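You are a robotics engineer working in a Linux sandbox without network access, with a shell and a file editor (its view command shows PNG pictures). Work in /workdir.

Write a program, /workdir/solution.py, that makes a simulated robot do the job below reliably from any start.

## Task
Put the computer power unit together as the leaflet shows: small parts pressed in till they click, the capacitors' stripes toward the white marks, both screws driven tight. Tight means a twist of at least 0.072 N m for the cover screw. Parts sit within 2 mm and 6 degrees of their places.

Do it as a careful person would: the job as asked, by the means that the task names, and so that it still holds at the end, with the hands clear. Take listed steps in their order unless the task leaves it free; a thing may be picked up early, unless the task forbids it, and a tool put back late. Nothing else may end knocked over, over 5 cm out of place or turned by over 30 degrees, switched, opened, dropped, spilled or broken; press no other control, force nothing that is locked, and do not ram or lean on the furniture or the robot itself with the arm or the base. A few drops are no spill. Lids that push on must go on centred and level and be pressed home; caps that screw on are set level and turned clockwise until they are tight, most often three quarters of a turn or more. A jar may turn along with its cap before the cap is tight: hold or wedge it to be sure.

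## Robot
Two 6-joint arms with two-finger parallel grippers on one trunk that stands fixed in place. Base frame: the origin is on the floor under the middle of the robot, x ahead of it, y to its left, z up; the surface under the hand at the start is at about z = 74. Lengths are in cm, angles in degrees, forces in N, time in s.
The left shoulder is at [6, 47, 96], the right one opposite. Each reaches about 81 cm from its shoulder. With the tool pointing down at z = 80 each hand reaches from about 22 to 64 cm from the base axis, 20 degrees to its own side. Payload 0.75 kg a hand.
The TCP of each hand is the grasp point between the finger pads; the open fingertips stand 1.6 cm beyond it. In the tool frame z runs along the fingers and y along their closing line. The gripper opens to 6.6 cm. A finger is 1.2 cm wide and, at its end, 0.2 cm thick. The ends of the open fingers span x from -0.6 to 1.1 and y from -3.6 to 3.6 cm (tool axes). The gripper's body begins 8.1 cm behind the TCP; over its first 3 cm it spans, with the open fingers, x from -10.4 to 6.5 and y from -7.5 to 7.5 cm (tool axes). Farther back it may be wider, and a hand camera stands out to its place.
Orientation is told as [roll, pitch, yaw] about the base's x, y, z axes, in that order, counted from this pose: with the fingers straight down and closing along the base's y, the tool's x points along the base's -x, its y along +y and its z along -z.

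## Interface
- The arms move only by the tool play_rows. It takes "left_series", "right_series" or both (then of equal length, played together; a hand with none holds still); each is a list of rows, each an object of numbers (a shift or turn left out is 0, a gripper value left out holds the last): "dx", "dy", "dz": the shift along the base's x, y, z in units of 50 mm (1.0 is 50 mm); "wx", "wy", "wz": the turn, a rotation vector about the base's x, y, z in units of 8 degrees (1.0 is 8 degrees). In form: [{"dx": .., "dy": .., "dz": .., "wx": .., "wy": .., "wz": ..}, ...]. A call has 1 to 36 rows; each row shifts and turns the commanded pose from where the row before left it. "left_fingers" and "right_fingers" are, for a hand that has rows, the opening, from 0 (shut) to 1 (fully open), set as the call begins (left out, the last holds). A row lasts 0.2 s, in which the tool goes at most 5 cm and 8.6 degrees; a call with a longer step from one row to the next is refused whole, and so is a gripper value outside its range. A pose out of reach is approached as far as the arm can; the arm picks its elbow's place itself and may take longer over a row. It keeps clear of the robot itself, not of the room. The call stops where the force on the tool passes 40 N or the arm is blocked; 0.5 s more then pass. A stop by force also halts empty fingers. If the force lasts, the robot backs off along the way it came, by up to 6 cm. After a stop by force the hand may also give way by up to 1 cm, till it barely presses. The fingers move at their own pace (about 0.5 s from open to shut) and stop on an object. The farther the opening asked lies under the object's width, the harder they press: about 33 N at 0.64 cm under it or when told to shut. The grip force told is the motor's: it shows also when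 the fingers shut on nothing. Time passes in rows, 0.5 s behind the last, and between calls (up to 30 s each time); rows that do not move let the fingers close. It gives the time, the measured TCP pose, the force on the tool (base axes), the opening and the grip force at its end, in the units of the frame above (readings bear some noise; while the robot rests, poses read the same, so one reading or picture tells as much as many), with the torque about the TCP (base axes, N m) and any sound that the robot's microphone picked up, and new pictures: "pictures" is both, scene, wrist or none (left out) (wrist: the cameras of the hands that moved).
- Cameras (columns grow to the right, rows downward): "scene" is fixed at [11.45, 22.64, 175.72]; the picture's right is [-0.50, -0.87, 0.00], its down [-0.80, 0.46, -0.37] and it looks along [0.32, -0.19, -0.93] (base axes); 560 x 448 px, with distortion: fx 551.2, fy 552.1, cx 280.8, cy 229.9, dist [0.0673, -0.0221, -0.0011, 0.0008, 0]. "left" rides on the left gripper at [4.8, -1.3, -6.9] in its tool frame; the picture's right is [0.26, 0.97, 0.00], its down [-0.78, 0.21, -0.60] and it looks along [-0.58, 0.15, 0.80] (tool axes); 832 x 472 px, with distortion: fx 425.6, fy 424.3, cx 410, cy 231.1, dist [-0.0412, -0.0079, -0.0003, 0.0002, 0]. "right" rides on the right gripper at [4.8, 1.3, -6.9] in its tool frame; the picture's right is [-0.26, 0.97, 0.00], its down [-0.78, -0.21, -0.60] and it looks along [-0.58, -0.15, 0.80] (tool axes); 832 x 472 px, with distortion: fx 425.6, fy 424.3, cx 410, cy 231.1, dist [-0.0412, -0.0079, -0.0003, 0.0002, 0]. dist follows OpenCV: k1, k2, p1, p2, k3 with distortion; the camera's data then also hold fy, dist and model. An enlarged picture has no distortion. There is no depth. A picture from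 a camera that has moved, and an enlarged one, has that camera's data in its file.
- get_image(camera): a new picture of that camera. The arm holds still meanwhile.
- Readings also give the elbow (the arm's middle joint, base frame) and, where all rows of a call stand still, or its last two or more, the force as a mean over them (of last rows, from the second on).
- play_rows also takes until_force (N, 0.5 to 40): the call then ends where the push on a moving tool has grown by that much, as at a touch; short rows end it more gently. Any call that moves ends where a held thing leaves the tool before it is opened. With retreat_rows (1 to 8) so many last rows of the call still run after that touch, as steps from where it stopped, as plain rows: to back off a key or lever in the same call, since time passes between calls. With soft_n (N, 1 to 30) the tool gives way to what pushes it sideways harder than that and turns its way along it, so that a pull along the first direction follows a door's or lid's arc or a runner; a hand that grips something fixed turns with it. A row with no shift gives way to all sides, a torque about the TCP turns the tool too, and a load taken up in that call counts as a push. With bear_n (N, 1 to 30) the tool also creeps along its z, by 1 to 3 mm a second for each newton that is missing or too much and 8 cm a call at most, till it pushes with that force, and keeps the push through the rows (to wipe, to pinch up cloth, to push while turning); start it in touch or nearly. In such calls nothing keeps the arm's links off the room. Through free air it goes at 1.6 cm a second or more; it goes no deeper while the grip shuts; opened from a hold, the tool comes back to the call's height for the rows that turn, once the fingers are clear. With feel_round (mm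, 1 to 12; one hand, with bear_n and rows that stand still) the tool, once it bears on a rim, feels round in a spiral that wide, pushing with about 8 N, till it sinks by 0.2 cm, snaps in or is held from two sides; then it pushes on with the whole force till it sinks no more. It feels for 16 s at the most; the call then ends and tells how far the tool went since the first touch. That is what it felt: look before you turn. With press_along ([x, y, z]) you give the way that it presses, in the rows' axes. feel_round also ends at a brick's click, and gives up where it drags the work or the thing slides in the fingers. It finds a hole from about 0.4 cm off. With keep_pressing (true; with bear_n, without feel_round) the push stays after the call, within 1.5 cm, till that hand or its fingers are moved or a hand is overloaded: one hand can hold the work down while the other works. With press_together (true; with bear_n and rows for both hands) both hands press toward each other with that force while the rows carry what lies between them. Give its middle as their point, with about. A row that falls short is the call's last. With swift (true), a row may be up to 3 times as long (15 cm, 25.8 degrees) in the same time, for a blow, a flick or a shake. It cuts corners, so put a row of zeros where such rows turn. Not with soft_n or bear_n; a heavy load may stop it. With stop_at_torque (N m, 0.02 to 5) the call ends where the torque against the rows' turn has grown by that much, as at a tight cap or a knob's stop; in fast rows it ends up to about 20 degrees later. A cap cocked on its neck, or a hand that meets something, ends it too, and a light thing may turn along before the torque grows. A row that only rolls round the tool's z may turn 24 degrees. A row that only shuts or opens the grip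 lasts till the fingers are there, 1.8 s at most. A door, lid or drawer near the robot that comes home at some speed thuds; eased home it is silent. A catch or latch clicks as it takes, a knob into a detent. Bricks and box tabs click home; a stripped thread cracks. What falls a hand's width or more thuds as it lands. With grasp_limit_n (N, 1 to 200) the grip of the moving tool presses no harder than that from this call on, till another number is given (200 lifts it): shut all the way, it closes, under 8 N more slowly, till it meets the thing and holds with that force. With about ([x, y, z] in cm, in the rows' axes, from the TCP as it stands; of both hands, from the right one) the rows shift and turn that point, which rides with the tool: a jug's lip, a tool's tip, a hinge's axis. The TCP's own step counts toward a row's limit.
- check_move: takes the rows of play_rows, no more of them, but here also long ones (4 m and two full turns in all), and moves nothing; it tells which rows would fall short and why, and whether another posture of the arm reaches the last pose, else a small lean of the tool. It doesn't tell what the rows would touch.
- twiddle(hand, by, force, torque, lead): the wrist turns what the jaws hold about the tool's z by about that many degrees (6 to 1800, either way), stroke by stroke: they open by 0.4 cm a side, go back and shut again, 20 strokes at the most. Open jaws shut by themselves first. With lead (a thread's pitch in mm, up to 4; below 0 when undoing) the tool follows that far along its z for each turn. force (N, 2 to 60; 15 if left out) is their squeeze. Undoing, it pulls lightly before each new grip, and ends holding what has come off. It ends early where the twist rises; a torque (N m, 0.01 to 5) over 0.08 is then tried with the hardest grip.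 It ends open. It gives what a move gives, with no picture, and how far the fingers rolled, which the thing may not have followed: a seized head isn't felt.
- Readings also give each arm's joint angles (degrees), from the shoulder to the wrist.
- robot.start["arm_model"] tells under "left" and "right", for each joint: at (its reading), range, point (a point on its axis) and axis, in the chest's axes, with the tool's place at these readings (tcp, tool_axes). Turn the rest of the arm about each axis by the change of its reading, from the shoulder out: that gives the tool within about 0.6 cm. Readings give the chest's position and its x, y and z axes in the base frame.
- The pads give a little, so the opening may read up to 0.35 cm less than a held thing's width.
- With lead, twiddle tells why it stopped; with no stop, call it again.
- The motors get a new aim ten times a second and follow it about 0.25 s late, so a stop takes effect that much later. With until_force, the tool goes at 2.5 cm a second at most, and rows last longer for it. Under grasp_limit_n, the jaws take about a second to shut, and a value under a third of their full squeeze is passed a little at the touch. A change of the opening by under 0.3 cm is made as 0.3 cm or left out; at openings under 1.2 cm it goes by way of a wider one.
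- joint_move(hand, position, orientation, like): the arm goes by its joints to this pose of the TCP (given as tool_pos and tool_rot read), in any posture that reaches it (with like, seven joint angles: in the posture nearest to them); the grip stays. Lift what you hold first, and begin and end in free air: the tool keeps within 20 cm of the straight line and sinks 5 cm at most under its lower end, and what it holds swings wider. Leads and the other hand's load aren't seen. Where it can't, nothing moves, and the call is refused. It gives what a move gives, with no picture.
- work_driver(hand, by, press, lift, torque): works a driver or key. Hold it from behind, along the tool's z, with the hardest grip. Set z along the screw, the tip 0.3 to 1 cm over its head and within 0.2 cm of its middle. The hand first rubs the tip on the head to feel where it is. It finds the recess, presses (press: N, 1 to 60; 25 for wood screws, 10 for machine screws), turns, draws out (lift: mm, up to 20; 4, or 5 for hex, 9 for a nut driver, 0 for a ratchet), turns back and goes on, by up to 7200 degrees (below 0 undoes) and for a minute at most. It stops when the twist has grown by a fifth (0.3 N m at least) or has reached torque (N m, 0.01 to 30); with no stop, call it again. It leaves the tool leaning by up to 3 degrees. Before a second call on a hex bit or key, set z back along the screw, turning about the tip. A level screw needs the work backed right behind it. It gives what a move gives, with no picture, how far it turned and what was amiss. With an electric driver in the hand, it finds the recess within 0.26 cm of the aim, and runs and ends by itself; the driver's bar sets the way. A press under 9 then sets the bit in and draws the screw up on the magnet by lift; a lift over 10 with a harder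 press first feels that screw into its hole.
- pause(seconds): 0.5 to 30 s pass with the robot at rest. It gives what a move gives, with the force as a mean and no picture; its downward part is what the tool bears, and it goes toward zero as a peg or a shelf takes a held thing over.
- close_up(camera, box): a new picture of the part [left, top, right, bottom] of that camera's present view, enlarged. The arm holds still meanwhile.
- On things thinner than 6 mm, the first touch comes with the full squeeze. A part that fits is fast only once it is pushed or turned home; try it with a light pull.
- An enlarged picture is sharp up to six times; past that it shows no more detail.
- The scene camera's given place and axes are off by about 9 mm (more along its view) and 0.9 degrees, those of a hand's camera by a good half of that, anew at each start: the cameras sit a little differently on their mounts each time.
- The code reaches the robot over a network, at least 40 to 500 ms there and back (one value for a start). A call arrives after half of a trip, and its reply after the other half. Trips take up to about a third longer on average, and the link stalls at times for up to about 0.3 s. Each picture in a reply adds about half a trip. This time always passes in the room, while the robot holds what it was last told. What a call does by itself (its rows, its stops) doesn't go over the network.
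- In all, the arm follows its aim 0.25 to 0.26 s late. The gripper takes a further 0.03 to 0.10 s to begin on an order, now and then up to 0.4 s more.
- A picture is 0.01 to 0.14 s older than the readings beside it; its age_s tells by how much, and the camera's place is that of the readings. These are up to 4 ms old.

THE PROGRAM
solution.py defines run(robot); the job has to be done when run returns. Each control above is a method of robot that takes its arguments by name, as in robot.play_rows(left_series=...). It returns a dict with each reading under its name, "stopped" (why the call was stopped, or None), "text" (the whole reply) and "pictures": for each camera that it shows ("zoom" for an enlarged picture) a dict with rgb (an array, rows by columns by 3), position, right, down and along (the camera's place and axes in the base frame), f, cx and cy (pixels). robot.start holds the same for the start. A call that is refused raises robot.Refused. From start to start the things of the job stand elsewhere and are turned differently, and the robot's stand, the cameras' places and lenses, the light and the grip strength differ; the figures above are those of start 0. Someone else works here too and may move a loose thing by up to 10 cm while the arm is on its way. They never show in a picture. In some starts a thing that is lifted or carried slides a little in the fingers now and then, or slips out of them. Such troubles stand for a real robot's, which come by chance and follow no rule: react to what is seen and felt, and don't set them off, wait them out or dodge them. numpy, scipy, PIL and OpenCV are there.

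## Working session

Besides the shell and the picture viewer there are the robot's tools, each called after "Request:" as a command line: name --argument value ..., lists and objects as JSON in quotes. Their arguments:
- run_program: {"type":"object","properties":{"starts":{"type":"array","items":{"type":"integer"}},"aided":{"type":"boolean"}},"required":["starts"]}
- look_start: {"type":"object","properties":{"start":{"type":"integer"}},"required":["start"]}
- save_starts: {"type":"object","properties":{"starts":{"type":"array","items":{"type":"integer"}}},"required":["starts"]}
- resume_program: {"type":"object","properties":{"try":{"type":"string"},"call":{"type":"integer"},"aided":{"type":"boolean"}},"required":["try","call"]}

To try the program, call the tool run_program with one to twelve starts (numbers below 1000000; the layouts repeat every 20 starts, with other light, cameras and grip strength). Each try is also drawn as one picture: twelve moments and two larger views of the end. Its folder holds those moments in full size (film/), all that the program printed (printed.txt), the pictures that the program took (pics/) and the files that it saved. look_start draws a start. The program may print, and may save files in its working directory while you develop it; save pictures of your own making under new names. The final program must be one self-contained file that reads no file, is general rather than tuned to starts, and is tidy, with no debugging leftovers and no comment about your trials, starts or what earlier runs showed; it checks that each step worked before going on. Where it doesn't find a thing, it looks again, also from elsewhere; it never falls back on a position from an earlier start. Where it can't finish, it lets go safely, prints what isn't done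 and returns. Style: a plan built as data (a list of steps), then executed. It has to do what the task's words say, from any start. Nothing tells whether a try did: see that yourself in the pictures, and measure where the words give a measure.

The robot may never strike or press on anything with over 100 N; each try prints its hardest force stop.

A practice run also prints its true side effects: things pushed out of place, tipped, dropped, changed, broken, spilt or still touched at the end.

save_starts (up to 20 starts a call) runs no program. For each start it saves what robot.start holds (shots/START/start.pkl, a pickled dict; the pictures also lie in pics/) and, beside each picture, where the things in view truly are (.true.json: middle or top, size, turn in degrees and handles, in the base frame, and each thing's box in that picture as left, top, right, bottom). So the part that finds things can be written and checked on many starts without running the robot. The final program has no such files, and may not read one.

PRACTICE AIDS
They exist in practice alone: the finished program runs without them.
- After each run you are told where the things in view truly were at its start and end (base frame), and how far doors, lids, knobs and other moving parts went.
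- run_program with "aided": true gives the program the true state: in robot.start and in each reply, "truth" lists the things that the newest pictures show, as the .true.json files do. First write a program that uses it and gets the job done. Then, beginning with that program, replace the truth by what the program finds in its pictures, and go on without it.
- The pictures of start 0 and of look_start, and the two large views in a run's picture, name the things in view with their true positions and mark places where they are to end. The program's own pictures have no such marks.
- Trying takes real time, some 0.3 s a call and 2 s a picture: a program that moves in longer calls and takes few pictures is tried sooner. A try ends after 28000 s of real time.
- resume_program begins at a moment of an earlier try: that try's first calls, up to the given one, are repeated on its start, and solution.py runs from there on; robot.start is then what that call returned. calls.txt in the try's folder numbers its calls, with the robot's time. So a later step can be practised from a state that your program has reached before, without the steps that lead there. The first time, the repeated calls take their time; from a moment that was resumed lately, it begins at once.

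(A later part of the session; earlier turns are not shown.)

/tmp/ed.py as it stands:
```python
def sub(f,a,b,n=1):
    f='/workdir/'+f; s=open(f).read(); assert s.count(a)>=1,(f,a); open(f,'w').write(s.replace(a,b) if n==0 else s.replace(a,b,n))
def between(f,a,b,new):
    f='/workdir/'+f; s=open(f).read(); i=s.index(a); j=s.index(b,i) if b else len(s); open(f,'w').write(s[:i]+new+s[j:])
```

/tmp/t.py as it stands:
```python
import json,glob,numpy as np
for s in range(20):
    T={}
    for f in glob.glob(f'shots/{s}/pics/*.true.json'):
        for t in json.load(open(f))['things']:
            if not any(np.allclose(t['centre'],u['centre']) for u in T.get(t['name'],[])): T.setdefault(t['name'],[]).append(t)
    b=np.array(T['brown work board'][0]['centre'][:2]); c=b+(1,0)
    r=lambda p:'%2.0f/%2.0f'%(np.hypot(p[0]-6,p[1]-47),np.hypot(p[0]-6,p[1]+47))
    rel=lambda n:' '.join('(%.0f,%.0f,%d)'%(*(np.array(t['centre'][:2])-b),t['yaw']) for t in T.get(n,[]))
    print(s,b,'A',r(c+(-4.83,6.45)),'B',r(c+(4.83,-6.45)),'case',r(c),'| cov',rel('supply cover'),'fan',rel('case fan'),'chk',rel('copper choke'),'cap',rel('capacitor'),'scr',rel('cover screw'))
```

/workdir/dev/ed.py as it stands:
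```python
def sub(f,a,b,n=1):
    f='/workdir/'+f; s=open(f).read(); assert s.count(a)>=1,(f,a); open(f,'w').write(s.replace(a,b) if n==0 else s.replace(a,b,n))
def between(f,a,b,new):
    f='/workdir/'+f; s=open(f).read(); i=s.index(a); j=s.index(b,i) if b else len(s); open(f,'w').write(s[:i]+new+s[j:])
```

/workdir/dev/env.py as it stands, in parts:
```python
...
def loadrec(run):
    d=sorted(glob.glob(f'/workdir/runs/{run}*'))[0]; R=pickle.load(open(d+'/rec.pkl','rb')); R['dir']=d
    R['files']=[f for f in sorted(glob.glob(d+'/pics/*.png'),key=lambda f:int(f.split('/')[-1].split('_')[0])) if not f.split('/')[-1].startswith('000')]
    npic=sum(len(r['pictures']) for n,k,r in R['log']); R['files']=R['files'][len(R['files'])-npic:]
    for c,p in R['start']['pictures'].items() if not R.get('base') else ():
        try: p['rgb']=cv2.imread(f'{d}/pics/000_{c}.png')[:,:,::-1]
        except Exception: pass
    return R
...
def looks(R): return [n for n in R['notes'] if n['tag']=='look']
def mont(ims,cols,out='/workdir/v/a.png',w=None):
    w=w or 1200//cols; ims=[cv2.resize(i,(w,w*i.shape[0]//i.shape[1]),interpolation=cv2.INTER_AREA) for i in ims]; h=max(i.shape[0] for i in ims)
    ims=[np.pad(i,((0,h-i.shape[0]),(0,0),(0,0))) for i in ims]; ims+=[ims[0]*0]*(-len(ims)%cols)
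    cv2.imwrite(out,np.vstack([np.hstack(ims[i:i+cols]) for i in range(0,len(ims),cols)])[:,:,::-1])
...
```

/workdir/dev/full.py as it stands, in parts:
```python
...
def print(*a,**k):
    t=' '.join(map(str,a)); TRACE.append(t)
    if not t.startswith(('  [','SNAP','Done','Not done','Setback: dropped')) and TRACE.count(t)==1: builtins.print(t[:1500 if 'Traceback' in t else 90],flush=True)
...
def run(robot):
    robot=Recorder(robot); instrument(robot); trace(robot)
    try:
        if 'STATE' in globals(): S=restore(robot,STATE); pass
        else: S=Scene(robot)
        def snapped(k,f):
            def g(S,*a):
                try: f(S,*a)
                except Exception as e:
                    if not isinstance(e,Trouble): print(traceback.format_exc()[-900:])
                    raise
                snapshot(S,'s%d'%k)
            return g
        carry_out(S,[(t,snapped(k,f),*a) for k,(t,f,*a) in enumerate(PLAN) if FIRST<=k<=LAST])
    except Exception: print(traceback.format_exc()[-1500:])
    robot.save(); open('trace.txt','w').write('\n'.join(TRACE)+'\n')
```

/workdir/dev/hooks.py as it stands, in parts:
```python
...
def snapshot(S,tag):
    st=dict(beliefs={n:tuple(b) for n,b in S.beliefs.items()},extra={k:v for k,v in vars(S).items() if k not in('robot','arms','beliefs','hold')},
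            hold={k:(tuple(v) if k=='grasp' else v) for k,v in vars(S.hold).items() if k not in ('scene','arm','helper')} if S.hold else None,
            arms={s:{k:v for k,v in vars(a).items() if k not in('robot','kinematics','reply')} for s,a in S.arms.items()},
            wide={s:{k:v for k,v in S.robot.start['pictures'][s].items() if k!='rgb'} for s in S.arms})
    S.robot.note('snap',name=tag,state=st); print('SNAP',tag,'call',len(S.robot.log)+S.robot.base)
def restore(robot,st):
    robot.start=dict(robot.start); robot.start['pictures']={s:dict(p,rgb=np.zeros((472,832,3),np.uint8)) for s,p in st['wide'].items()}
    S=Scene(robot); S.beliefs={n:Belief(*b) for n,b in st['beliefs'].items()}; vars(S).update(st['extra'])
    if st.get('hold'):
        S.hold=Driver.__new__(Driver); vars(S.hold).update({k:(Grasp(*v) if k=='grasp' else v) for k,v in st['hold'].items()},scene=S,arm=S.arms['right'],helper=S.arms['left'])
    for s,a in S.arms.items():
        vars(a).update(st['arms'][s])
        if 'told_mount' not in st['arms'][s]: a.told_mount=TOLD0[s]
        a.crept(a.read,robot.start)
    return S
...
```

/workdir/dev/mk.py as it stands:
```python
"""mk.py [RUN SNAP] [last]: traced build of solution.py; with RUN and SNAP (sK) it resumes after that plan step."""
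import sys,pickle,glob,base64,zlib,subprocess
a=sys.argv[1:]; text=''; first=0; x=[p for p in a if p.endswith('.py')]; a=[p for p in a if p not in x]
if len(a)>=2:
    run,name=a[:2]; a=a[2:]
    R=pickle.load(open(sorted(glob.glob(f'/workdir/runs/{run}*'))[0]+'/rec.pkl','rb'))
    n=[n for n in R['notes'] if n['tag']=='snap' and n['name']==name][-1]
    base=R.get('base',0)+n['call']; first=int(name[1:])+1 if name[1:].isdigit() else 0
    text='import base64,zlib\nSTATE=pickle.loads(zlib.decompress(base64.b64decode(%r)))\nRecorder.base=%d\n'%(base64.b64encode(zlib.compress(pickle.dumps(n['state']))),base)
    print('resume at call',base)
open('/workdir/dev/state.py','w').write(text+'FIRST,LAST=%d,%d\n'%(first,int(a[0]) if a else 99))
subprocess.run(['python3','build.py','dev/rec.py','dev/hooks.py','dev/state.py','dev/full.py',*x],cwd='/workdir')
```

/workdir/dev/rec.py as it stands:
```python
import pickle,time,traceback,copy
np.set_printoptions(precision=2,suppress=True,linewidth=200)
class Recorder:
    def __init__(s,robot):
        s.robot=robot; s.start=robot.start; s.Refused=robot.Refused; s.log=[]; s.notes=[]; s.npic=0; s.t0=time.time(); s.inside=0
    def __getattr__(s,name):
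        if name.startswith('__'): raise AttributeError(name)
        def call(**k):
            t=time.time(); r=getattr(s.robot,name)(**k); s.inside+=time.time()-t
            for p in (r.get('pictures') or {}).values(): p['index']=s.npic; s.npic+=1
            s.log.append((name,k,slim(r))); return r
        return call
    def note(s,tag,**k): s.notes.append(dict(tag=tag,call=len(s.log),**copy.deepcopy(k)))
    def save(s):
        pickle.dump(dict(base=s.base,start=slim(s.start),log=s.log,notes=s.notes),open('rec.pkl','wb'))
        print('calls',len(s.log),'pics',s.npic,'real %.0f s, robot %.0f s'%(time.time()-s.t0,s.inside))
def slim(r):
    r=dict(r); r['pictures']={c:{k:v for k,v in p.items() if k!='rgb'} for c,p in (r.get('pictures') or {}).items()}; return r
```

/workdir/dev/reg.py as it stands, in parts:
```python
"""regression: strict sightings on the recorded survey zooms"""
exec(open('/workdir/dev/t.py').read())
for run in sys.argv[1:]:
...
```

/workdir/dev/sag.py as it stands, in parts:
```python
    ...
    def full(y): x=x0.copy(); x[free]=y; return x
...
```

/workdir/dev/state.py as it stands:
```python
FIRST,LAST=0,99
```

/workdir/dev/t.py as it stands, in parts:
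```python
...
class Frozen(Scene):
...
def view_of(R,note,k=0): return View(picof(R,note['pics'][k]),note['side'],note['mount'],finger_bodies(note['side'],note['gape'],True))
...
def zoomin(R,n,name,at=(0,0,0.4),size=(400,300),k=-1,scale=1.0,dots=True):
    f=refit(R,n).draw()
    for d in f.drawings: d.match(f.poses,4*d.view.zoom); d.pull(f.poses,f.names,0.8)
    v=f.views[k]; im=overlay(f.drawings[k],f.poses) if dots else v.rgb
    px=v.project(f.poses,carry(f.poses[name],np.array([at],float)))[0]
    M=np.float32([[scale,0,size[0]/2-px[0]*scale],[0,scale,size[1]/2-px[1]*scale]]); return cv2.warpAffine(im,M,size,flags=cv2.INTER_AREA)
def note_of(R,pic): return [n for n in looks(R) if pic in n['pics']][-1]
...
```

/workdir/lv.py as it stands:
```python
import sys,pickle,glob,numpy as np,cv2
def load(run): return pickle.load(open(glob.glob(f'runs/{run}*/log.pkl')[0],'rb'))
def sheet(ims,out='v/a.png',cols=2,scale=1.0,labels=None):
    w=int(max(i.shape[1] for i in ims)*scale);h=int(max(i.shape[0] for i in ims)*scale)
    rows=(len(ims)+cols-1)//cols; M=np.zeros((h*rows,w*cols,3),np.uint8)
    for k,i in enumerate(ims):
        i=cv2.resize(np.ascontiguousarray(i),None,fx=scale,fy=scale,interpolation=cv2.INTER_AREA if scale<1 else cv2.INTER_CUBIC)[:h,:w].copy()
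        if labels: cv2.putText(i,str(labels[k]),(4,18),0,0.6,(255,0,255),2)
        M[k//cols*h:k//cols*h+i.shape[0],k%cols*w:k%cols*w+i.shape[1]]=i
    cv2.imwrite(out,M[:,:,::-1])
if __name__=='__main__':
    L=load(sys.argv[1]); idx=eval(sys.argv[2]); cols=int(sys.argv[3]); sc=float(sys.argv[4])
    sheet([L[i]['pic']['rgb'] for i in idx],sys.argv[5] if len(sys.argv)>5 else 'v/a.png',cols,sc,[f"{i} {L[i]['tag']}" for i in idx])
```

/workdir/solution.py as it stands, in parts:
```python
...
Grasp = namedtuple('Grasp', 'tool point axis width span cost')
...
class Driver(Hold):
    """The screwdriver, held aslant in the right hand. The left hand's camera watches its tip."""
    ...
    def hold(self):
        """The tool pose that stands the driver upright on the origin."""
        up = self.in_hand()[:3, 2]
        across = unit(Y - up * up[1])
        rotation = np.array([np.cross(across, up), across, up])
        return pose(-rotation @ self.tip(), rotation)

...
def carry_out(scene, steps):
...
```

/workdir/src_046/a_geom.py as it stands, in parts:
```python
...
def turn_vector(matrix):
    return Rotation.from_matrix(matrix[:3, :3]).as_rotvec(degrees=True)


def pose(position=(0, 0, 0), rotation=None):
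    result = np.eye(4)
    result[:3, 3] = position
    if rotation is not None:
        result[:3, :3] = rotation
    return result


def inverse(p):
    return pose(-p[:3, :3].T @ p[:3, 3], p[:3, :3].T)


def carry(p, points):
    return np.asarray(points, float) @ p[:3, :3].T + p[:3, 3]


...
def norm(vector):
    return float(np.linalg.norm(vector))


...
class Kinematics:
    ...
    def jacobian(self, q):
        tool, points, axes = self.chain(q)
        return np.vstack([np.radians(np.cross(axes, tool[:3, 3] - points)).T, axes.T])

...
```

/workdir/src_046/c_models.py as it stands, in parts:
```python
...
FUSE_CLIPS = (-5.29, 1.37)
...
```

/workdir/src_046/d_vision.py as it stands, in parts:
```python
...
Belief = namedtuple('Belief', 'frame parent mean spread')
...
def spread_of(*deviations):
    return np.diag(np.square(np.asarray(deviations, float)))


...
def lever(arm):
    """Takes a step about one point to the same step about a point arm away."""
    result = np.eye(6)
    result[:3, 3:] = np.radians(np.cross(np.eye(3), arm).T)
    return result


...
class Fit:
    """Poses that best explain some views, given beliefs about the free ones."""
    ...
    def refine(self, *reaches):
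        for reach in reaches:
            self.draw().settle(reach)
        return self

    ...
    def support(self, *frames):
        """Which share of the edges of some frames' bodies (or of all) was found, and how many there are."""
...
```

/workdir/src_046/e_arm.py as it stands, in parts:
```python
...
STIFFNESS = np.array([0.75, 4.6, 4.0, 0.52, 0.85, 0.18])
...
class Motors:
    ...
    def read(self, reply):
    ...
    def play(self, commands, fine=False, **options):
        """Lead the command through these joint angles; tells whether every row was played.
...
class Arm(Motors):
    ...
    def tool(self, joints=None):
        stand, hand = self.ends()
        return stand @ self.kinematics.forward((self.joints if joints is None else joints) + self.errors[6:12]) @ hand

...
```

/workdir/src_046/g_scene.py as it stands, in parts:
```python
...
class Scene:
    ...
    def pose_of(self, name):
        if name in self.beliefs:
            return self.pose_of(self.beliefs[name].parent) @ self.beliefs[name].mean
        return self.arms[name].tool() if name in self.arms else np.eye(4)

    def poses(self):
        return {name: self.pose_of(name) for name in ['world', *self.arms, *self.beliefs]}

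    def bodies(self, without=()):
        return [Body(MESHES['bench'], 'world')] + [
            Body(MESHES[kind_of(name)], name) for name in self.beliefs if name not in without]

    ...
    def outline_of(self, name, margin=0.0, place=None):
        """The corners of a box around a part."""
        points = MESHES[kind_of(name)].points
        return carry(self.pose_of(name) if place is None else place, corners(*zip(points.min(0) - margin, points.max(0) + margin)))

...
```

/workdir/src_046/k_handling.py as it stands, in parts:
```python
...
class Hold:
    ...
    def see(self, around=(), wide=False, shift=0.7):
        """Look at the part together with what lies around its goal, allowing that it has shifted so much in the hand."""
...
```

```bash
cd /workdir && export OMP_NUM_THREADS=1 OPENBLAS_NUM_THREADS=1 && cat > /tmp/a.py <<'E'
exec(open('/workdir/dev/t.py').read())
ims=[]
for s,ps in ((58,(61,63,64,66,68,81)),(56,(52,62,63,65,67,70))):
    R=loadrec('046_start%d'%s)
    for p in ps:
        n=note_of(R,p); im=zoomin(R,n,'fuse',at=(0,0,0),size=(400,330),scale=1.3 if p not in (65,67,66,68) else 2.2,dots=False).copy(); cv2.putText(im,'%d/%d'%(s,p),(5,20),0,0.6,(255,0,255),2); ims.append(im)
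mont(ims,3)
E
rm -f v/a.png; python3 /tmp/a.py
```

```text
(no output)
```

View /workdir/v/a.png

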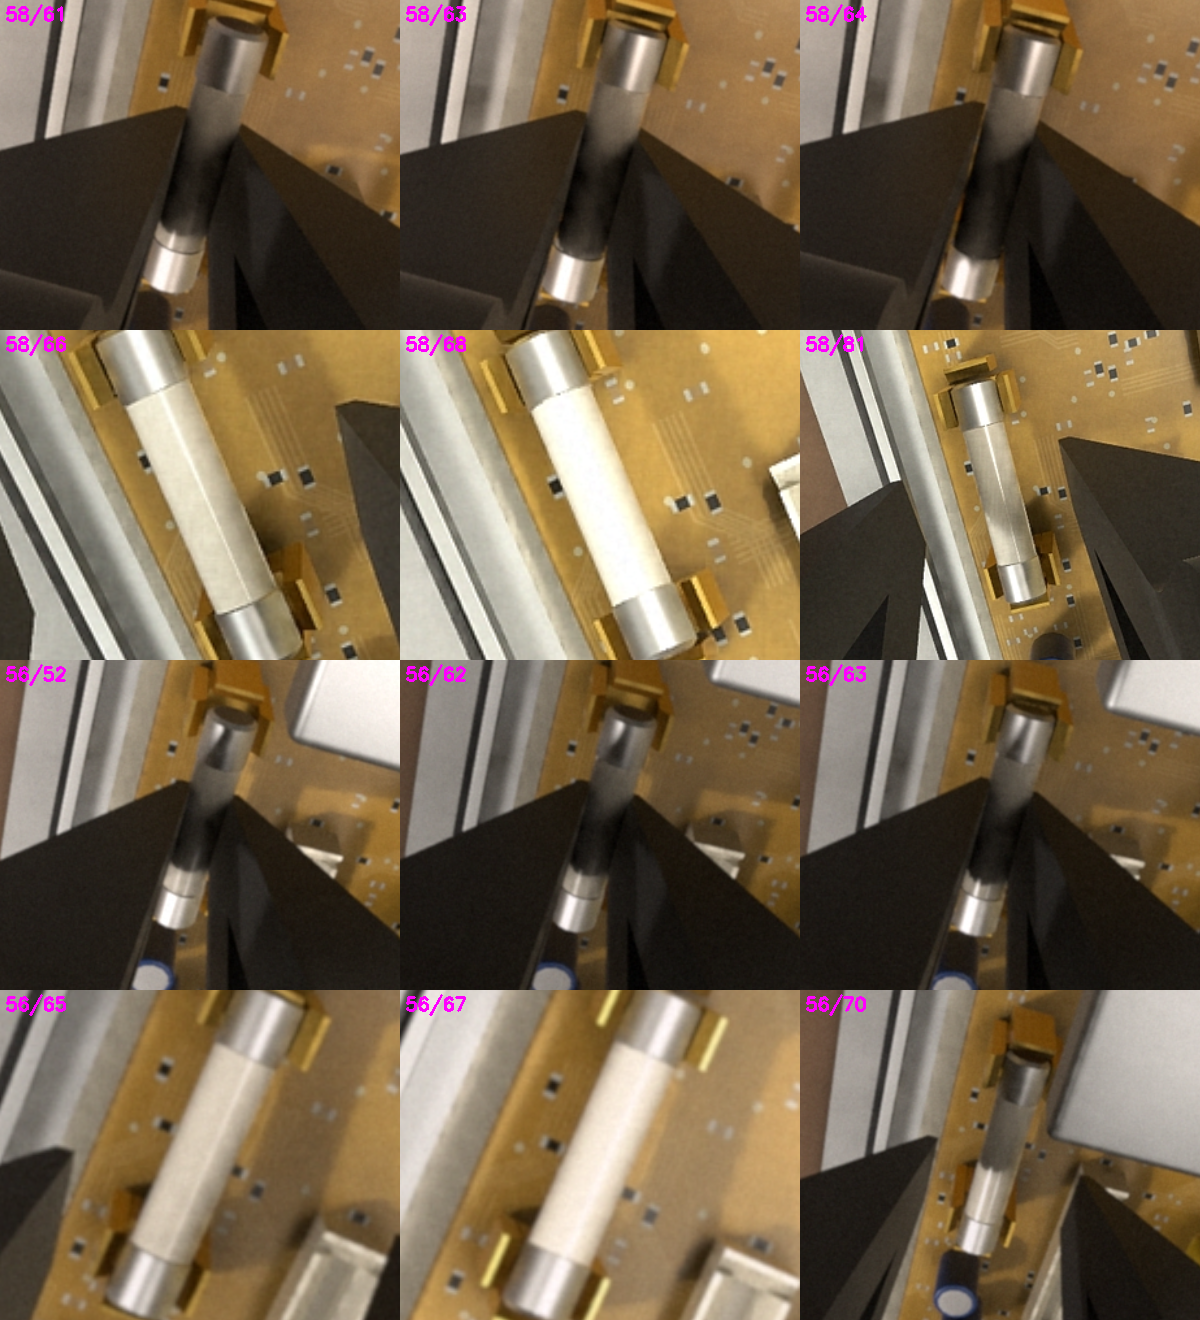

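```bash
cd /workdir && export OMP_NUM_THREADS=1 OPENBLAS_NUM_THREADS=1 && grep -n "def refit" -A12 dev/*.py | head -30; cat > /tmp/a.py <<'E'
exec(open('/workdir/dev/t.py').read())
def rel(R,n):
    views=[view_of(R,n,k) for k in range(len(n['pics']))]; P=n['poses']; S=Frozen(n)
    B=[Belief(n['side'],'world',P[n['side']],spread_of(.3,.3,.3,.5,.5,.5)),Belief('board','world',P['board'],spread_of(.3,.3,.3,2,2,2)),Belief('fuse','world',P['fuse'],spread_of(.2,.2,.2,4,.1,4))]
    f=Fit(views,S.bodies(),P,B).refine(8,5,4,3)
    T=inverse(f.poses['board'])@f.poses['fuse']; Bd=inverse(P['case'])@f.poses['board']
    return 'fuse-board (%.2f %.2f %.2f|%.1f %.1f)'%(*(T[:3,3]-(*FUSE_CLIPS,1.07)),*turn_vector(T)[[0,2]]),'board (%.2f %.2f %.2f|%.1f %.1f %.1f)'%(*Bd[:3,3],*turn_vector(Bd)),np.round(f.support('fuse'),2)
for s,lo,hi in ((58,60,125),(56,50,100)):
    R=loadrec('046_start%d'%s)
    for n in looks(R):
        if lo<=n['pics'][-1]<=hi and norm(n['poses']['fuse'][:2,3]-(-4.3,2))<1.5:
            r=rel(R,n)
            if r[2][1]>50: print(s,n['call'],n['pics'],n['side'][0],n['parents']['fuse'],*r)
E
python3 /tmp/a.py
```

```text
dev/env.py:20:def refit(R,note,S=None):
dev/env.py-21-    """Fit of a recorded look, at its recorded poses."""
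dev/env.py-22-    side=note['side']; views=[View(picof(R,i),side,note['mount'],finger_bodies(side,note['gape'],True)) for i in note['pics']]
dev/env.py-23-    bodies=[Body(MESHES['bench'],'world')]+[Body(MESHES[kind_of(n)],n) for n in note['parents']]
dev/env.py-24-    B=[Belief(side,'world',note['poses'][side],spread_of(.1,.1,.1,.5,.5,.5))]+[Belief(n,p,inverse(note['poses'][p])@note['poses'][n],spread_of(.1,.1,.1,2,2,2)) for n,p in note['parents'].items()]
dev/env.py-25-    return Fit(views,bodies,note['poses'],B)
dev/env.py-26-def looks(R): return [n for n in R['notes'] if n['tag']=='look']
dev/env.py-27-def mont(ims,cols,out='/workdir/v/a.png',w=None):
dev/env.py-28-    w=w or 1200//cols; ims=[cv2.resize(i,(w,w*i.shape[0]//i.shape[1]),interpolation=cv2.INTER_AREA) for i in ims]; h=max(i.shape[0] for i in ims)
dev/env.py-29-    ims=[np.pad(i,((0,h-i.shape[0]),(0,0),(0,0))) for i in ims]; ims+=[ims[0]*0]*(-len(ims)%cols)
dev/env.py-30-    cv2.imwrite(out,np.vstack([np.hstack(ims[i:i+cols]) for i in range(0,len(ims),cols)])[:,:,::-1])
dev/env.py-31-def shown(R,note,k=-1,dots=True):
dev/env.py-32-    f=refit(R,note).draw()
58 179 [60] l left fuse-board (0.05 -0.08 0.99|-1.1 0.2) board (-0.08 0.69 1.32|-0.2 -0.1 0.1) [ 0.68 91.  ]
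58 195 [61] l left fuse-board (0.04 -0.04 0.47|-1.1 0.3) board (-0.01 0.67 1.08|-0.4 -0.6 0.1) [ 0.79 81.6 ]
58 198 [62] l left fuse-board (0.18 -0.02 0.76|0.6 0.2) board (-0.05 0.68 1.18|-0.4 -0.4 -0.0) [ 0.76 85.9 ]
58 213 [63] l left fuse-board (0.06 -0.06 0.07|-3.0 0.4) board (0.03 0.60 1.12|0.2 -0.6 0.3) [ 0.8  89.35]
58 221 [64] l left fuse-board (0.10 -0.10 0.01|-4.0 1.8) board (0.03 0.68 1.14|0.7 -0.5 0.1) [ 0.74 93.55]
58 229 [65, 66] r board fuse-board (0.03 -0.07 0.20|-2.1 -0.3) board (-0.05 0.65 1.06|-0.0 0.3 -0.1) [  0.86 152.  ]
58 250 [68] r board fuse-board (0.02 -0.04 0.17|-0.6 -0.4) board (-0.05 0.59 1.06|0.0 0.7 -0.2) [ 0.88 91.5 ]
58 268 [73] l board fuse-board (-0.05 -0.11 0.08|-2.0 0.7) board (0.11 0.66 1.31|0.7 -0.9 -0.1) [ 0.58 65.6 ]
58 289 [79, 80] r board fuse-board (0.02 -0.04 0.19|-2.4 -0.0) board (-0.01 0.59 1.08|0.6 0.9 -0.0) [  0.88 146.5 ]
58 291 [81] r board fuse-board (-0.00 -0.06 0.16|-3.4 0.0) board (0.00 0.59 1.05|0.3 1.5 -0.0) [  0.83 101.  ]
58 299 [82] r right fuse-board (-0.06 -0.26 2.84|-4.2 -1.4) board (-0.18 0.60 1.04|0.8 1.3 0.5) [  0.74 147.6 ]
58 302 [83, 84] r right fuse-board (-0.08 0.38 2.88|-2.5 -1.9) board (-0.14 0.61 1.11|1.9 -0.3 0.2) [  0.75 171.8 ]
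58 408 [113, 114] l board fuse-board (-0.12 -0.00 -0.14|0.1 -0.6) board (0.01 0.73 1.19|0.1 0.8 0.4) [ 0.78 81.55]
58 422 [116] l board fuse-board (-0.09 0.04 -0.06|0.3 -0.2) board (-0.01 0.64 1.08|-0.3 0.6 0.5) [ 0.66 50.2 ]
58 434 [118] l board fuse-board (-0.12 0.00 -0.07|0.1 -0.0) board (-0.00 0.69 1.15|-0.0 0.1 0.3) [ 0.68 50.2 ]
56 176 [49, 50] l left fuse-board (-0.08 -0.06 2.56|-0.3 -0.1) board (-0.03 0.59 1.12|-0.2 -0.0 0.2) [  0.67 116.3 ]
56 182 [51] l left fuse-board (0.02 0.04 0.86|0.6 0.7) board (-0.02 0.59 1.18|-0.7 -0.3 0.2) [ 0.72 70.75]
56 187 [52] l left fuse-board (0.05 -0.10 0.42|-0.2 1.1) board (0.04 0.59 1.17|-0.7 -0.3 0.1) [ 0.73 66.95]
56 193 [53] l left fuse-board (0.03 -0.23 1.07|0.2 -0.4) board (0.03 0.68 1.19|-0.6 -0.1 0.2) [ 0.72 72.95]
56 202 [54] l left fuse-board (0.03 -0.09 0.49|-0.9 0.6) board (0.03 0.64 1.18|-0.7 -0.3 0.3) [ 0.72 70.4 ]
56 205 [55] l left fuse-board (0.04 -0.07 0.53|-0.6 0.0) board (0.03 0.60 1.37|-0.1 1.3 0.2) [ 0.75 71.1 ]
56 213 [56] l left fuse-board (0.12 -0.52 0.62|-0.6 -0.1) board (0.03 0.59 1.19|-0.6 -0.2 -0.2) [ 0.77 72.25]
56 217 [57] l left fuse-board (-0.00 0.30 1.22|0.4 0.9) board (0.04 0.59 1.18|-0.6 -0.2 -0.1) [ 0.75 74.95]
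56 226 [58] l left fuse-board (0.05 0.24 0.63|1.5 0.2) board (0.01 0.60 1.19|-0.7 -0.4 -0.0) [ 0.71 66.9 ]
56 231 [59] l left fuse-board (0.22 -0.07 1.19|0.1 -0.5) board (-0.02 0.62 1.21|-0.7 -0.3 -0.1) [ 0.62 76.45]
56 239 [60] l left fuse-board (0.56 -0.34 0.56|-1.8 0.7) board (-0.01 0.62 1.23|-0.8 -0.4 -0.2) [ 0.59 75.05]
56 242 [61] l left fuse-board (0.01 -0.06 1.18|-1.9 -0.0) board (-0.03 0.62 1.21|-0.7 -0.3 -0.2) [ 0.66 72.35]
56 258 [62] l left fuse-board (0.03 -0.09 0.55|-0.6 0.6) board (-0.01 0.58 1.18|-0.8 -0.3 -0.0) [ 0.73 69.35]
56 266 [63] l left fuse-board (0.03 -0.08 0.27|-7.3 0.0) board (-0.01 0.57 1.17|-0.8 -0.3 -0.0) [ 0.79 80.45]
56 271 [64, 65] l board fuse-board (0.04 -0.13 0.05|-6.0 -0.1) board (-0.03 0.58 1.13|-0.2 -0.1 0.0) [  0.83 230.1 ]
56 292 [67] l board fuse-board (0.04 -0.06 -0.05|-2.6 0.4) board (-0.01 0.64 1.16|0.6 0.9 0.1) [ 0.86 87.  ]
56 298 [68, 69] l board fuse-board (0.04 -0.07 0.07|-0.5 0.5) board (0.04 0.61 1.13|-0.4 0.1 0.0) [  0.78 169.25]
56 301 [70] l board fuse-board (0.04 -0.01 0.24|-1.5 0.7) board (0.05 0.61 1.10|-0.8 -0.2 0.0) [ 0.79 93.45]
56 315 [74] l left fuse-board (0.05 -0.03 0.33|-4.7 1.3) board (-0.07 0.64 1.46|3.0 0.4 -0.8) [ 0.74 70.4 ]
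56 325 [75] l left fuse-board (0.05 -0.10 0.32|1.2 0.9) board (-0.02 0.56 1.09|-0.9 -0.2 -0.1) [ 0.7 57.9]
56 383 [92, 93] l board fuse-board (0.05 -0.02 0.11|-0.3 0.4) board (-0.03 0.58 1.12|-0.2 -0.2 -0.1) [  0.7 134.3]
56 385 [94] l board fuse-board (0.03 0.03 0.07|-0.0 0.3) board (-0.03 0.57 1.08|-0.5 -0.1 0.1) [ 0.66 70.35]
56 391 [95] l board fuse-board (0.04 0.03 0.08|0.0 -0.1) board (-0.07 0.65 1.07|-0.5 0.3 0.6) [ 0.66 68.  ]
```

```bash
cd /workdir && export OMP_NUM_THREADS=1 OPENBLAS_NUM_THREADS=1 && cat src/e_arm.py | sed -n 1,190p; cat > /tmp/a.py <<'E'
exec(open('/workdir/dev/t.py').read())
def path(s,a,b,side='left'):
    R=loadrec('046_start%d'%s); p0=None; print('==',s)
    for i in range(a-1,b):
        n,k,r=R['log'][i]
        if side+'_tool_pos' not in r: print(i+1,n); continue
        T=pose(r[side+'_tool_pos'],tool_rot(r[side+'_tool_rot'])) if 'tool_rot' in globals() else None
        q=np.array(r[side+'_joint angles']); p=np.array(r[side+'_tool_pos'])
        if p0 is None: p0,q0=p,q
        print(i+1,len(k.get(side+'_series',[])),np.round(p-p0,2),np.round(q-q0,1)[[0,1,3,4,5,6]],r[side+'_force'],'heard' in r['text'])
path(58,206,221); path(56,250,266)
E
python3 /tmp/a.py
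```

```text
# ---------------------------------------------------------------- arms

SIDES = {'left': 1, 'right': -1}
FULL_OPENING = 6.6
ROW_SHIFT, ROW_TURN = 5.0, 8.0
FRICTION_BAND = np.array([0.2, 0.58, 0.24, 0.06, 0.05, 0.15])
ROCKING = np.array([0, 0, 0, 0, 0, 1.2])
GRAVITY_SAG = np.array([0.0, -1.4, -0.2, 0.0, 0.0, 0.0])
STIFFNESS = np.array([0.75, 4.6, 4.0, 0.52, 0.85, 0.18])
WANDER = np.array([0.05, 0.05, 0.05, 0.2, 0.2, 0.2])


class Trouble(Exception):
    """A step went wrong; the text tells how."""


def camera_pose(picture):
    axes = np.c_[picture['right'], picture['down'], picture['along']]
    return pose(picture['position'], Rotation.from_matrix(axes).as_matrix())


def as_row(step):
    return dict(zip(('dx', 'dy', 'dz', 'wx', 'wy', 'wz'), (step / np.repeat([ROW_SHIFT, ROW_TURN], 3)).tolist()))


def rows_between(start, end):
    step = gap(start, end)
    count = int(max(norm(step[:3]) / ROW_SHIFT, norm(step[3:]) / ROW_TURN) / 0.95) + 1
    return [as_row(step / count)] * count


class Motors:
    """Drives an arm by its joint readings.

    A joint moves only once its command is ahead of it by its friction band. That
    lead is tracked, and is added to each move in the way that the joint has to go.
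    """

    def __init__(self, robot, side):
        self.robot, self.side = robot, side
        self.kinematics = Kinematics((6.0, 47.0 * SIDES[side], 96.0), -SIDES[side])
        self.lead, self.push, self.clicked = np.zeros(6), np.zeros(6), False
        self.read(robot.start)

    def read(self, reply):
        side = self.side
        rotation = Rotation.from_euler('xyz', reply[side + '_tool_rot'], degrees=True).as_matrix() @ DOWN
        self.reply = reply
        self.locate(pose(reply[side + '_tool_pos'], rotation))
        self.opening = reply[side + '_gripper_width']
        self.force = np.array(reply.get(side + '_mean force', reply[side + '_force']))
        self.clicked |= 'snap' in reply['text'] or 'click' in reply['text']

    def locate(self, reading):
        self.reading, self.joints = reading, self.kinematics.backward(reading)

    def crept(self, note, news):
        """Note where the arm is after it has stood still: its joints creep towards the command meanwhile."""
        command = self.joints + self.lead
        note(news)
        self.lead = command - self.joints

    def leverage(self, joints):
        """How much each joint is loaded, against a hand that is 50 cm out."""
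        return np.array([1, norm((self.kinematics.forward(joints)[:3, 3] - self.kinematics.shoulder)[:2]) / 50, 1, 1, 1, 1])

    def rows(self, commands):
        tools = [self.kinematics.forward(q + GRAVITY_SAG * self.leverage(q)) for q in [self.joints + self.lead, *commands]]
        return [row for start, end in zip(tools, tools[1:]) for row in rows_between(start, end)]

    def play(self, commands, fine=False, **options):
        """Lead the command through these joint angles; tells whether every row was played.

        The robot ignores steps under about a millimetre, so fine moves rock the hand a little as they go.
        """
        if not np.isfinite(commands).all():
            raise Trouble(f'the {self.side} hand cannot reach that far')
        if fine:
            commands = [q + ROCKING * (-1)**k for k, q in enumerate(commands + commands[-1:])] + commands[-1:]
        rows = self.rows(commands)
        for first in range(0, len(rows), 36):
            self.read(self.robot.play_rows(**{self.side + '_series': rows[first:first + 36]}, **options))
            if self.reply['stopped'] or 'out of reach' in self.reply['text']:
                self.lead, self.push = np.zeros(6), np.zeros(6)
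                return False
        self.lead = commands[-1] - self.joints
        return True

    def follow(self, path, touching=False, pushes=None, **options):
        """Move along these joint angles, with a further lead for each if it is to push; tells whether every row was played."""
        band = FRICTION_BAND * self.leverage(path[-1])
        lead, way, commands = self.lead - self.push, np.zeros(6), []
        last = turned = self.joints
        for joints in path:
            now = np.where(np.abs(joints - last) > 0.03, np.sign(joints - last), 0)
            turned = np.where(now * way < 0, last, turned)
            way, last = np.where(now, now, way), np.where(now, joints, last)
            lead = np.where(now, now * np.maximum(band, now * lead), lead)
            commands.append(joints + lead)
        pushes = np.zeros((len(commands), 6)) if pushes is None else pushes
        commands, self.push = list(commands + pushes), pushes[-1]
        if not self.play(commands + commands[-1:], **options):
            return False
        if not touching:
            self.lead = np.where((self.joints - turned) * way > 0.1, way * band, self.lead)
        return True

    def ease(self):
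        """Have the next move begin without the lead that has built up against something."""
        self.push = self.lead

    def set_opening(self, width, wait=3):
        fingers = {self.side + '_fingers': float(np.clip(width / FULL_OPENING, 0, 1))}
        self.play([self.joints + self.lead] * wait, **fingers)

    def gape(self):
        """The true gap between the fingers; the reading is less while they squeeze."""
        return self.opening + 0.15 * (self.reply[self.side + '_finger_force'] > 15)

    def may_reach(self, joints):
        """Whether the robot finds this posture clear of its own body."""
        tools = [self.kinematics.forward(q) for q in np.linspace(self.joints, joints, 8)]
        rows = [as_row(gap(start, end)) for start, end in zip(tools, tools[1:])]
        return "robot's body" not in self.robot.check_move(**{self.side + '_series': rows})['text']


class Arm(Motors):
    """An arm in the world's axes. A Kalman filter learns, from each look, where the hand truly is.

    Its state holds four errors of six numbers each: of the robot's stand, of the
    joint readings, of the hand on the wrist, and a small rest that wanders as the arm moves.
    """

    def __init__(self, robot, side):
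        self.errors, self.stand = np.zeros(24), np.eye(4)
        self.doubt = spread_of(1.5, 1.5, 1, 0.4, 0.4, 2, *[2.0] * 6, *[0.12] * 3, *[0.7] * 3, *WANDER)
        self.reading, self.failed_poses = None, []
        super().__init__(robot, side)
        self.mount = self.told_mount = inverse(self.reading) @ camera_pose(robot.start['pictures'][side])

    def locate(self, reading):
        before = self.reading
        super().locate(reading)
        if before is not None:
            kept = math.exp(-norm(gap(before, self.reading) / np.repeat([8.0, 25.0], 3)))
            fade = np.r_[np.ones(18), np.full(6, kept)]
            self.errors *= fade
            self.doubt *= np.outer(fade, fade)
            self.doubt[18:, 18:] += (1 - kept**2) * spread_of(*WANDER)

    def unsettle(self, slack):
        """Allow that the hand is this much farther off than usual, as it is in a new kind of posture."""
        self.doubt[18:, 18:] += spread_of(*[slack] * 3, *[1.5 * slack] * 3)

    def ends(self):
        stand, _, hand, wander = self.errors.reshape(4, 6)
        return nudged(np.eye(4), stand) @ self.stand, nudged(np.eye(4), hand + wander)

    def tool(self, joints=None):
        stand, hand = self.ends()
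        return stand @ self.kinematics.forward((self.joints if joints is None else joints) + self.errors[6:12]) @ hand

    def joints_for(self, tools):
        stand, hand = self.ends()
        return self.kinematics.backward(inverse(stand) @ tools @ inverse(hand)) - self.errors[6:12]

    def jacobian(self, joints=None):
        joints = self.joints if joints is None else joints
        return both(self.ends()[0]) @ self.kinematics.jacobian(joints + self.errors[6:12])

    def spine(self):
        """Points along the hand and the forearm."""
        tool, points, _ = self.kinematics.chain(self.joints + self.errors[6:12])
        return carry(self.ends()[0], np.linspace([tool[:3, 3], points[3]], points[[3, 2]], 4).reshape(-1, 3))

    def sensitivity(self):
        tool = self.tool()
        return np.hstack([lever(tool[:3, 3]), self.jacobian(), both(tool), both(tool)])

    def belief(self):
        rows = self.sensitivity()
        return Belief(self.side, 'world', self.tool(), rows @ self.doubt @ rows.T)

    def learn(self, belief):
        """Take over what a fit made of this arm's own belief."""
        rows, before = self.sensitivity(), self.belief().spread
        gain = self.doubt @ rows.T @ np.linalg.inv(before)
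        for _ in range(3):
            self.errors += gain @ gap(self.tool(), belief.mean)
        self.doubt -= gain @ (before - belief.spread) @ gain.T
== 58
206 4 [0. 0. 0.] [0. 0. 0. 0. 0. 0.] [6.9, -8.3, 13.3] False
207 4 [ 0.01 -0.01 -0.01] [ 0.   0.2 -0.4 -0.1  0.2  0.1] [6.6, -9.2, 12.5] False
208 4 [ 0.   -0.01 -0.03] [ 0.   0.1 -0.1 -0.1  0.  -0.1] [-11.9, 16.3, 13.2] False
209 4 [-0.02 -0.01 -0.14] [ 0.   0.2  0.   0.  -0.2  0. ] [-9.3, 13.0, 13.7] False
210 4 [-0.01 -0.02 -0.15] [ 0.   0.2 -0.1 -0.1 -0.2 -0.1] [7.6, -8.0, 13.6] False
211 4 [-0.01 -0.03 -0.15] [ 0.   0.5 -0.5  0.   0.1 -0.3] [-12.0, 15.5, 13.7] False
212 4 [ 0.   -0.03 -0.16] [ 0.   0.4 -0.5  0.   0.1  0. ] [-9.6, 14.2, 15.1] False
213 close_up
214 3 [ 0.   -0.04 -0.16] [ 0.   0.5 -0.6 -0.1  0.1  0. ] [-8.7, 11.3, 15.8] False
215 3 [ 0.   -0.04 -0.17] [ 0.   0.4 -0.5  0.   0.  -0.1] [-0.9, 2.9, 18.4] False
216 3 [ 0.   -0.04 -0.18] [-0.1  0.5 -0.5  0.2  0.  -0.2] [3.4, -4.2, 22.1] False
217 3 [ 0.01 -0.01 -0.5 ] [-0.1  0.6 -0.1  0.2 -0.5 -0.2] [7.8, -8.5, 25.3] False
218 3 [-0.04  0.04 -0.51] [-0.1  1.  -1.   0.2  0.4 -0.4] [-4.4, 6.3, 25.8] False
219 3 [-0.08  0.09 -0.47] [-0.1  0.9 -0.8  0.2  0.5 -0.4] [-12.4, 17.1, -0.3] False
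220 2 [ 0.01 -0.01 -0.51] [-0.1  0.4  0.2  0.1 -0.7 -0.4] [9.7, -11.5, 8.1] False
221 close_up
== 56
250 4 [0. 0. 0.] [0. 0. 0. 0. 0. 0.] [2.7, -2.6, 2.3] False
251 4 [ 0.01 -0.09 -0.02] [ 0.   0.   0.1  0.2 -0.2  0. ] [-0.1, 1.0, 1.6] False
252 4 [ 0.01  0.   -0.23] [ 0.   0.3  0.1  0.1 -0.3  0.1] [-0.7, 1.5, 2.8] False
253 4 [ 0.   -0.06 -0.38] [ 0.1  0.5  0.   0.1 -0.4  0. ] [0.3, -0.3, 1.7] False
254 4 [-0.02 -0.04 -0.48] [ 0.1  0.6  0.   0.1 -0.5 -0.1] [-3.4, 6.7, 2.4] False
255 4 [ 0.04 -0.11 -0.53] [ 0.   0.7 -0.1  0.1 -0.6  0.1] [-4.0, 6.9, 3.1] False
256 4 [ 0.04 -0.1  -0.54] [ 0.   0.7 -0.1  0.  -0.6  0.1] [-4.3, 6.7, 7.4] False
257 4 [ 0.05 -0.09 -0.58] [ 0.   0.8 -0.1  0.1 -0.7  0. ] [-1.2, -0.3, 10.7] False
258 close_up
259 3 [ 0.05 -0.08 -0.58] [ 0.   0.8 -0.1  0.1 -0.6  0. ] [-4.2, 6.6, 9.3] False
260 3 [ 0.05 -0.08 -0.6 ] [-0.1  0.8 -0.1  0.3 -0.6 -0.4] [-0.7, 2.7, 14.0] False
261 3 [ 0.06 -0.05 -0.83] [-0.1  1.1 -0.1  0.3 -0.8 -0.5] [0.8, -1.5, 17.4] False
262 3 [ 0.07 -0.05 -0.91] [ 0.   1.1 -0.1  0.1 -0.9 -0.5] [1.3, -1.9, 20.8] False
263 3 [ 0.06 -0.04 -0.91] [ 0.   1.1  0.   0.1 -0.9 -0.5] [1.6, -2.1, 23.8] False
264 3 [ 0.06 -0.04 -0.93] [ 0.   1.1  0.   0.2 -1.  -0.5] [2.9, -3.6, 26.4] False
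265 2 [ 0.06 -0.03 -0.92] [ 0.   1.1  0.   0.1 -0.9 -0.5] [-0.9, 0.9, 6.8] False
266 close_up
```

```bash
cd /workdir && cat dev/rec.py; sed -n 1,9p dev/hooks.py; sed -n 1,19p dev/env.py; cat build.py; ls runs/046_start58 runs/046_start58/pics | head -20; du -sh runs | tail -1; df -h /workdir | tail -1
```

```text
import pickle,time,traceback,copy
np.set_printoptions(precision=2,suppress=True,linewidth=200)
class Recorder:
    def __init__(s,robot):
        s.robot=robot; s.start=robot.start; s.Refused=robot.Refused; s.log=[]; s.notes=[]; s.npic=0; s.t0=time.time(); s.inside=0
    def __getattr__(s,name):
        if name.startswith('__'): raise AttributeError(name)
        def call(**k):
            t=time.time(); r=getattr(s.robot,name)(**k); s.inside+=time.time()-t
            for p in (r.get('pictures') or {}).values(): p['index']=s.npic; s.npic+=1
            s.log.append((name,k,slim(r))); return r
        return call
    def note(s,tag,**k): s.notes.append(dict(tag=tag,call=len(s.log),**copy.deepcopy(k)))
    def save(s):
        pickle.dump(dict(base=s.base,start=slim(s.start),log=s.log,notes=s.notes),open('rec.pkl','wb'))
        print('calls',len(s.log),'pics',s.npic,'real %.0f s, robot %.0f s'%(time.time()-s.t0,s.inside))
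def slim(r):
    r=dict(r); r['pictures']={c:{k:v for k,v in p.items() if k!='rgb'} for c,p in (r.get('pictures') or {}).items()}; return r
def instrument(robot):
    old=Scene.adopt
    def adopt(S,arm,fit):
        robot.note('look',side=arm.side,poses=fit.poses,before=S.poses(),mount=arm.mount,gape=arm.gape(),pics=[v.index for v in fit.views],support={n:fit.support(n) for n in fit.poses},parents={n:b.parent for n,b in S.beliefs.items()})
        old(S,arm,fit)
    Scene.adopt=adopt
    init=View.__init__
    def vinit(v,picture,*a,**k): init(v,picture,*a,**k); v.index=picture.get('index')
    View.__init__=vinit
import sys,glob,pickle,time
for _f in sorted(glob.glob('/workdir/src/*.py')): exec(compile(open(_f).read(),_f,'exec'))
exec(open('/workdir/dev/ortho.py').read())
sys.path.insert(0,'/workdir')
from lv import load,sheet
np.set_printoptions(precision=2,suppress=True,linewidth=200)
def campose(p,W): return pose(p['position']-np.array(W),Rotation.from_matrix(np.c_[p['right'],p['down'],p['along']]).as_matrix())
def readpose(r,h): return pose(r[h+'_tool_pos'],Rotation.from_euler('xyz',r[h+'_tool_rot'],degrees=True).as_matrix()@DOWN)
def loadrec(run):
    d=sorted(glob.glob(f'/workdir/runs/{run}*'))[0]; R=pickle.load(open(d+'/rec.pkl','rb')); R['dir']=d
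    R['files']=[f for f in sorted(glob.glob(d+'/pics/*.png'),key=lambda f:int(f.split('/')[-1].split('_')[0])) if not f.split('/')[-1].startswith('000')]
    npic=sum(len(r['pictures']) for n,k,r in R['log']); R['files']=R['files'][len(R['files'])-npic:]
    for c,p in R['start']['pictures'].items() if not R.get('base') else ():
        try: p['rgb']=cv2.imread(f'{d}/pics/000_{c}.png')[:,:,::-1]
        except Exception: pass
    return R
def picof(R,p):
    if isinstance(p,int): p=[q for n,k,r in R['log'] for q in r['pictures'].values()][p]
    return dict(p,rgb=np.ascontiguousarray(cv2.imread(R['files'][p['index']])[:,:,::-1]))
import sys,glob
# build.py [extra files]: src/*.py (or those named after --only) + extras -> solution.py
args=sys.argv[1:]
parts=sorted(glob.glob('src/*.py'))
if args and args[0].startswith('--upto='):
    u=args.pop(0)[7:]; parts=[p for p in parts if p[4]<=u]
open('solution.py','w').write('\n\n'.join(open(p).read().rstrip('\n')+'\n' for p in parts+args))
runs/046_start58:
calls.txt
film
film.png
pics
printed.txt
rec.pkl
solution.py
trace.txt

runs/046_start58/pics:
000_left.json
000_left.png
000_right.json
000_right.png
000_scene.json
000_scene.png
005_left.json
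005_left.png
008_left.json
11G	runs
/dev/vda        252G   13G   69G  16% /
```

```bash
cd /workdir && export OMP_NUM_THREADS=1 OPENBLAS_NUM_THREADS=1 && python3 - <<'E'
exec(open('/workdir/dev/ed.py').read())
sub('dev/hooks.py',"""            arms={s:""","""            held=(type(S.hold).__name__,S.hold.arm.side) if S.hold else None,
            arms={s:""")
sub('dev/hooks.py',"""        S.hold=Driver.__new__(Driver); vars(S.hold).update({k:(Grasp(*v) if k=='grasp' else v) for k,v in st['hold'].items()},scene=S,arm=S.arms['right'],helper=S.arms['left'])""",
"""        cls,side=st.get('held',('Driver','right')); cls=globals()[cls]
        S.hold=cls.__new__(cls); vars(S.hold).update({k:(Grasp(*v) if k=='grasp' else v) for k,v in st['hold'].items()},scene=S,arm=S.arms[side],helper=S.arms['left'])""")
E
cat > dev/mid.py <<'E'
"""mid.py RUN CALL... : replays a run offline with its own code and saves the scene as it was after those calls."""
import sys,pickle,glob,os,io,contextlib
run,calls=sys.argv[1],sorted(map(int,sys.argv[2:]))
d=sorted(glob.glob(f'/workdir/runs/{run}*'))[0]
G={'__name__':'x'}; exec(compile(open(d+'/solution.py').read(),'sol','exec'),G)
exec(open('/workdir/dev/hooks.py').read(),G)
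import cv2,numpy as np
R=pickle.load(open(d+'/rec.pkl','rb')); base=R.get('base',0)
files=[f for f in sorted(glob.glob(d+'/pics/*.png'),key=lambda f:int(f.split('/')[-1].split('_')[0])) if not f.split('/')[-1].startswith('000')]
files=files[len(files)-sum(len(r['pictures']) for n,k,r in R['log']):]
snap=[n for n in R['notes'] if n['tag']=='snap' and n['call']+base<=calls[0]][-1]
class Stop(BaseException): pass
class Player:
    Refused=Exception; base=0; log=[]
    def __init__(s): s.i=snap['call']; s.start=[r for c,k,r in R['log'][:s.i] if 'left_tool_pos' in r][-1]
    def note(s,tag,**k):
        if tag=='snap': s.state=k['state']
    def __getattr__(s,name):
        def call(**k):
            if s.i+base==calls[0]:
                G['snapshot'](S,'mid'); pickle.dump(s.state,open(f'{d}/mid{calls[0]}.pkl','wb')); print('saved',calls.pop(0),S.hold and S.hold.name)
                if not calls: raise Stop
            n,kk,r=R['log'][s.i]; s.i+=1
            if n!=name: print('DIVERGED at',s.i+base,n,name); raise Stop
            return dict(r,pictures={c:dict(p,rgb=np.ascontiguousarray(cv2.imread(files[p['index']])[:,:,::-1])) for c,p in r['pictures'].items()})
        return call
P=Player(); S=G['restore'](P,snap['state'])
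try: G['carry_out'](S,G['PLAN'][int(snap['name'][1:])+1:])
except Stop: pass
E
python3 - <<'E'
exec(open('/workdir/dev/ed.py').read())
sub('dev/mk.py',"""    n=[n for n in R['notes'] if n['tag']=='snap' and n['name']==name][-1]
    base=R.get('base',0)+n['call']; first=int(name[1:])+1 if name[1:].isdigit() else 0
""","""    if name[0]=='m':
        call,first=map(int,name[1:].split(':')); base=call
        n=dict(state=pickle.load(open(sorted(glob.glob(f'/workdir/runs/{run}*'))[0]+f'/mid{call}.pkl','rb')))
    else:
        n=[n for n in R['notes'] if n['tag']=='snap' and n['name']==name][-1]
        base=R.get('base',0)+n['call']; first=int(name[1:])+1 if name[1:].isdigit() else 0
""")
sub('dev/full.py',"""        carry_out(S,[""","""        if 'experiment' in globals(): experiment(S)
        else: carry_out(S,[""")
E
time python3 dev/mid.py 046_start58 195 213 229 250; time python3 dev/mid.py 046_start56 187 258 271
```

```text
saved 195 fuse
saved 213 fuse
saved 229 None
Setback: the fuse has not clicked.
saved 250 None
saved 187 fuse
saved 258 fuse
saved 271 None
real	0m6.839s
user	0m6.587s
sys	0m0.284s

real	0m7.782s
user	0m7.528s
sys	0m0.292s
```

```bash
cd /workdir && cat > dev/x1.py <<'E'
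def pushing(arm,point,F):
    effect = lever(arm.tool()[:3, :3] @ point) @ arm.jacobian()
    return np.degrees(np.array(F,float)@effect[:3]) / 100 / STIFFNESS
def rel(S):
    T=inverse(S.pose_of('board'))@S.pose_of('fuse'); return '(%.2f %.2f %.2f|%.1f %.1f)'%(*(T[:3,3]-(*FUSE_CLIPS,1.07)),*turn_vector(T)[[0,2]])
def experiment(S):
    H=S.hold; a=H.arm; rest=a.joints+a.lead-a.push; p0=carry(a.tool(),H.pinch)
    for F in [(0,0,-12),(0,6,-12),(0,-6,-12),(0,12,-12),(0,-12,-12),(0,12,-18),(0,-12,-18),(0,0,-20),(0,0,-26)]:
        a.play([rest+pushing(a,H.pinch,F)]*3)
        H.see([S.outline_of('fuse',1.5)],False,2.0)
        builtins.print(F,carry(a.tool(),H.pinch)-p0,a.force,rel(S),a.clicked)
        if a.clicked: break
E
python3 dev/mk.py 046_start58 m213:3 dev/x1.py
```

```text
resume at call 213
```

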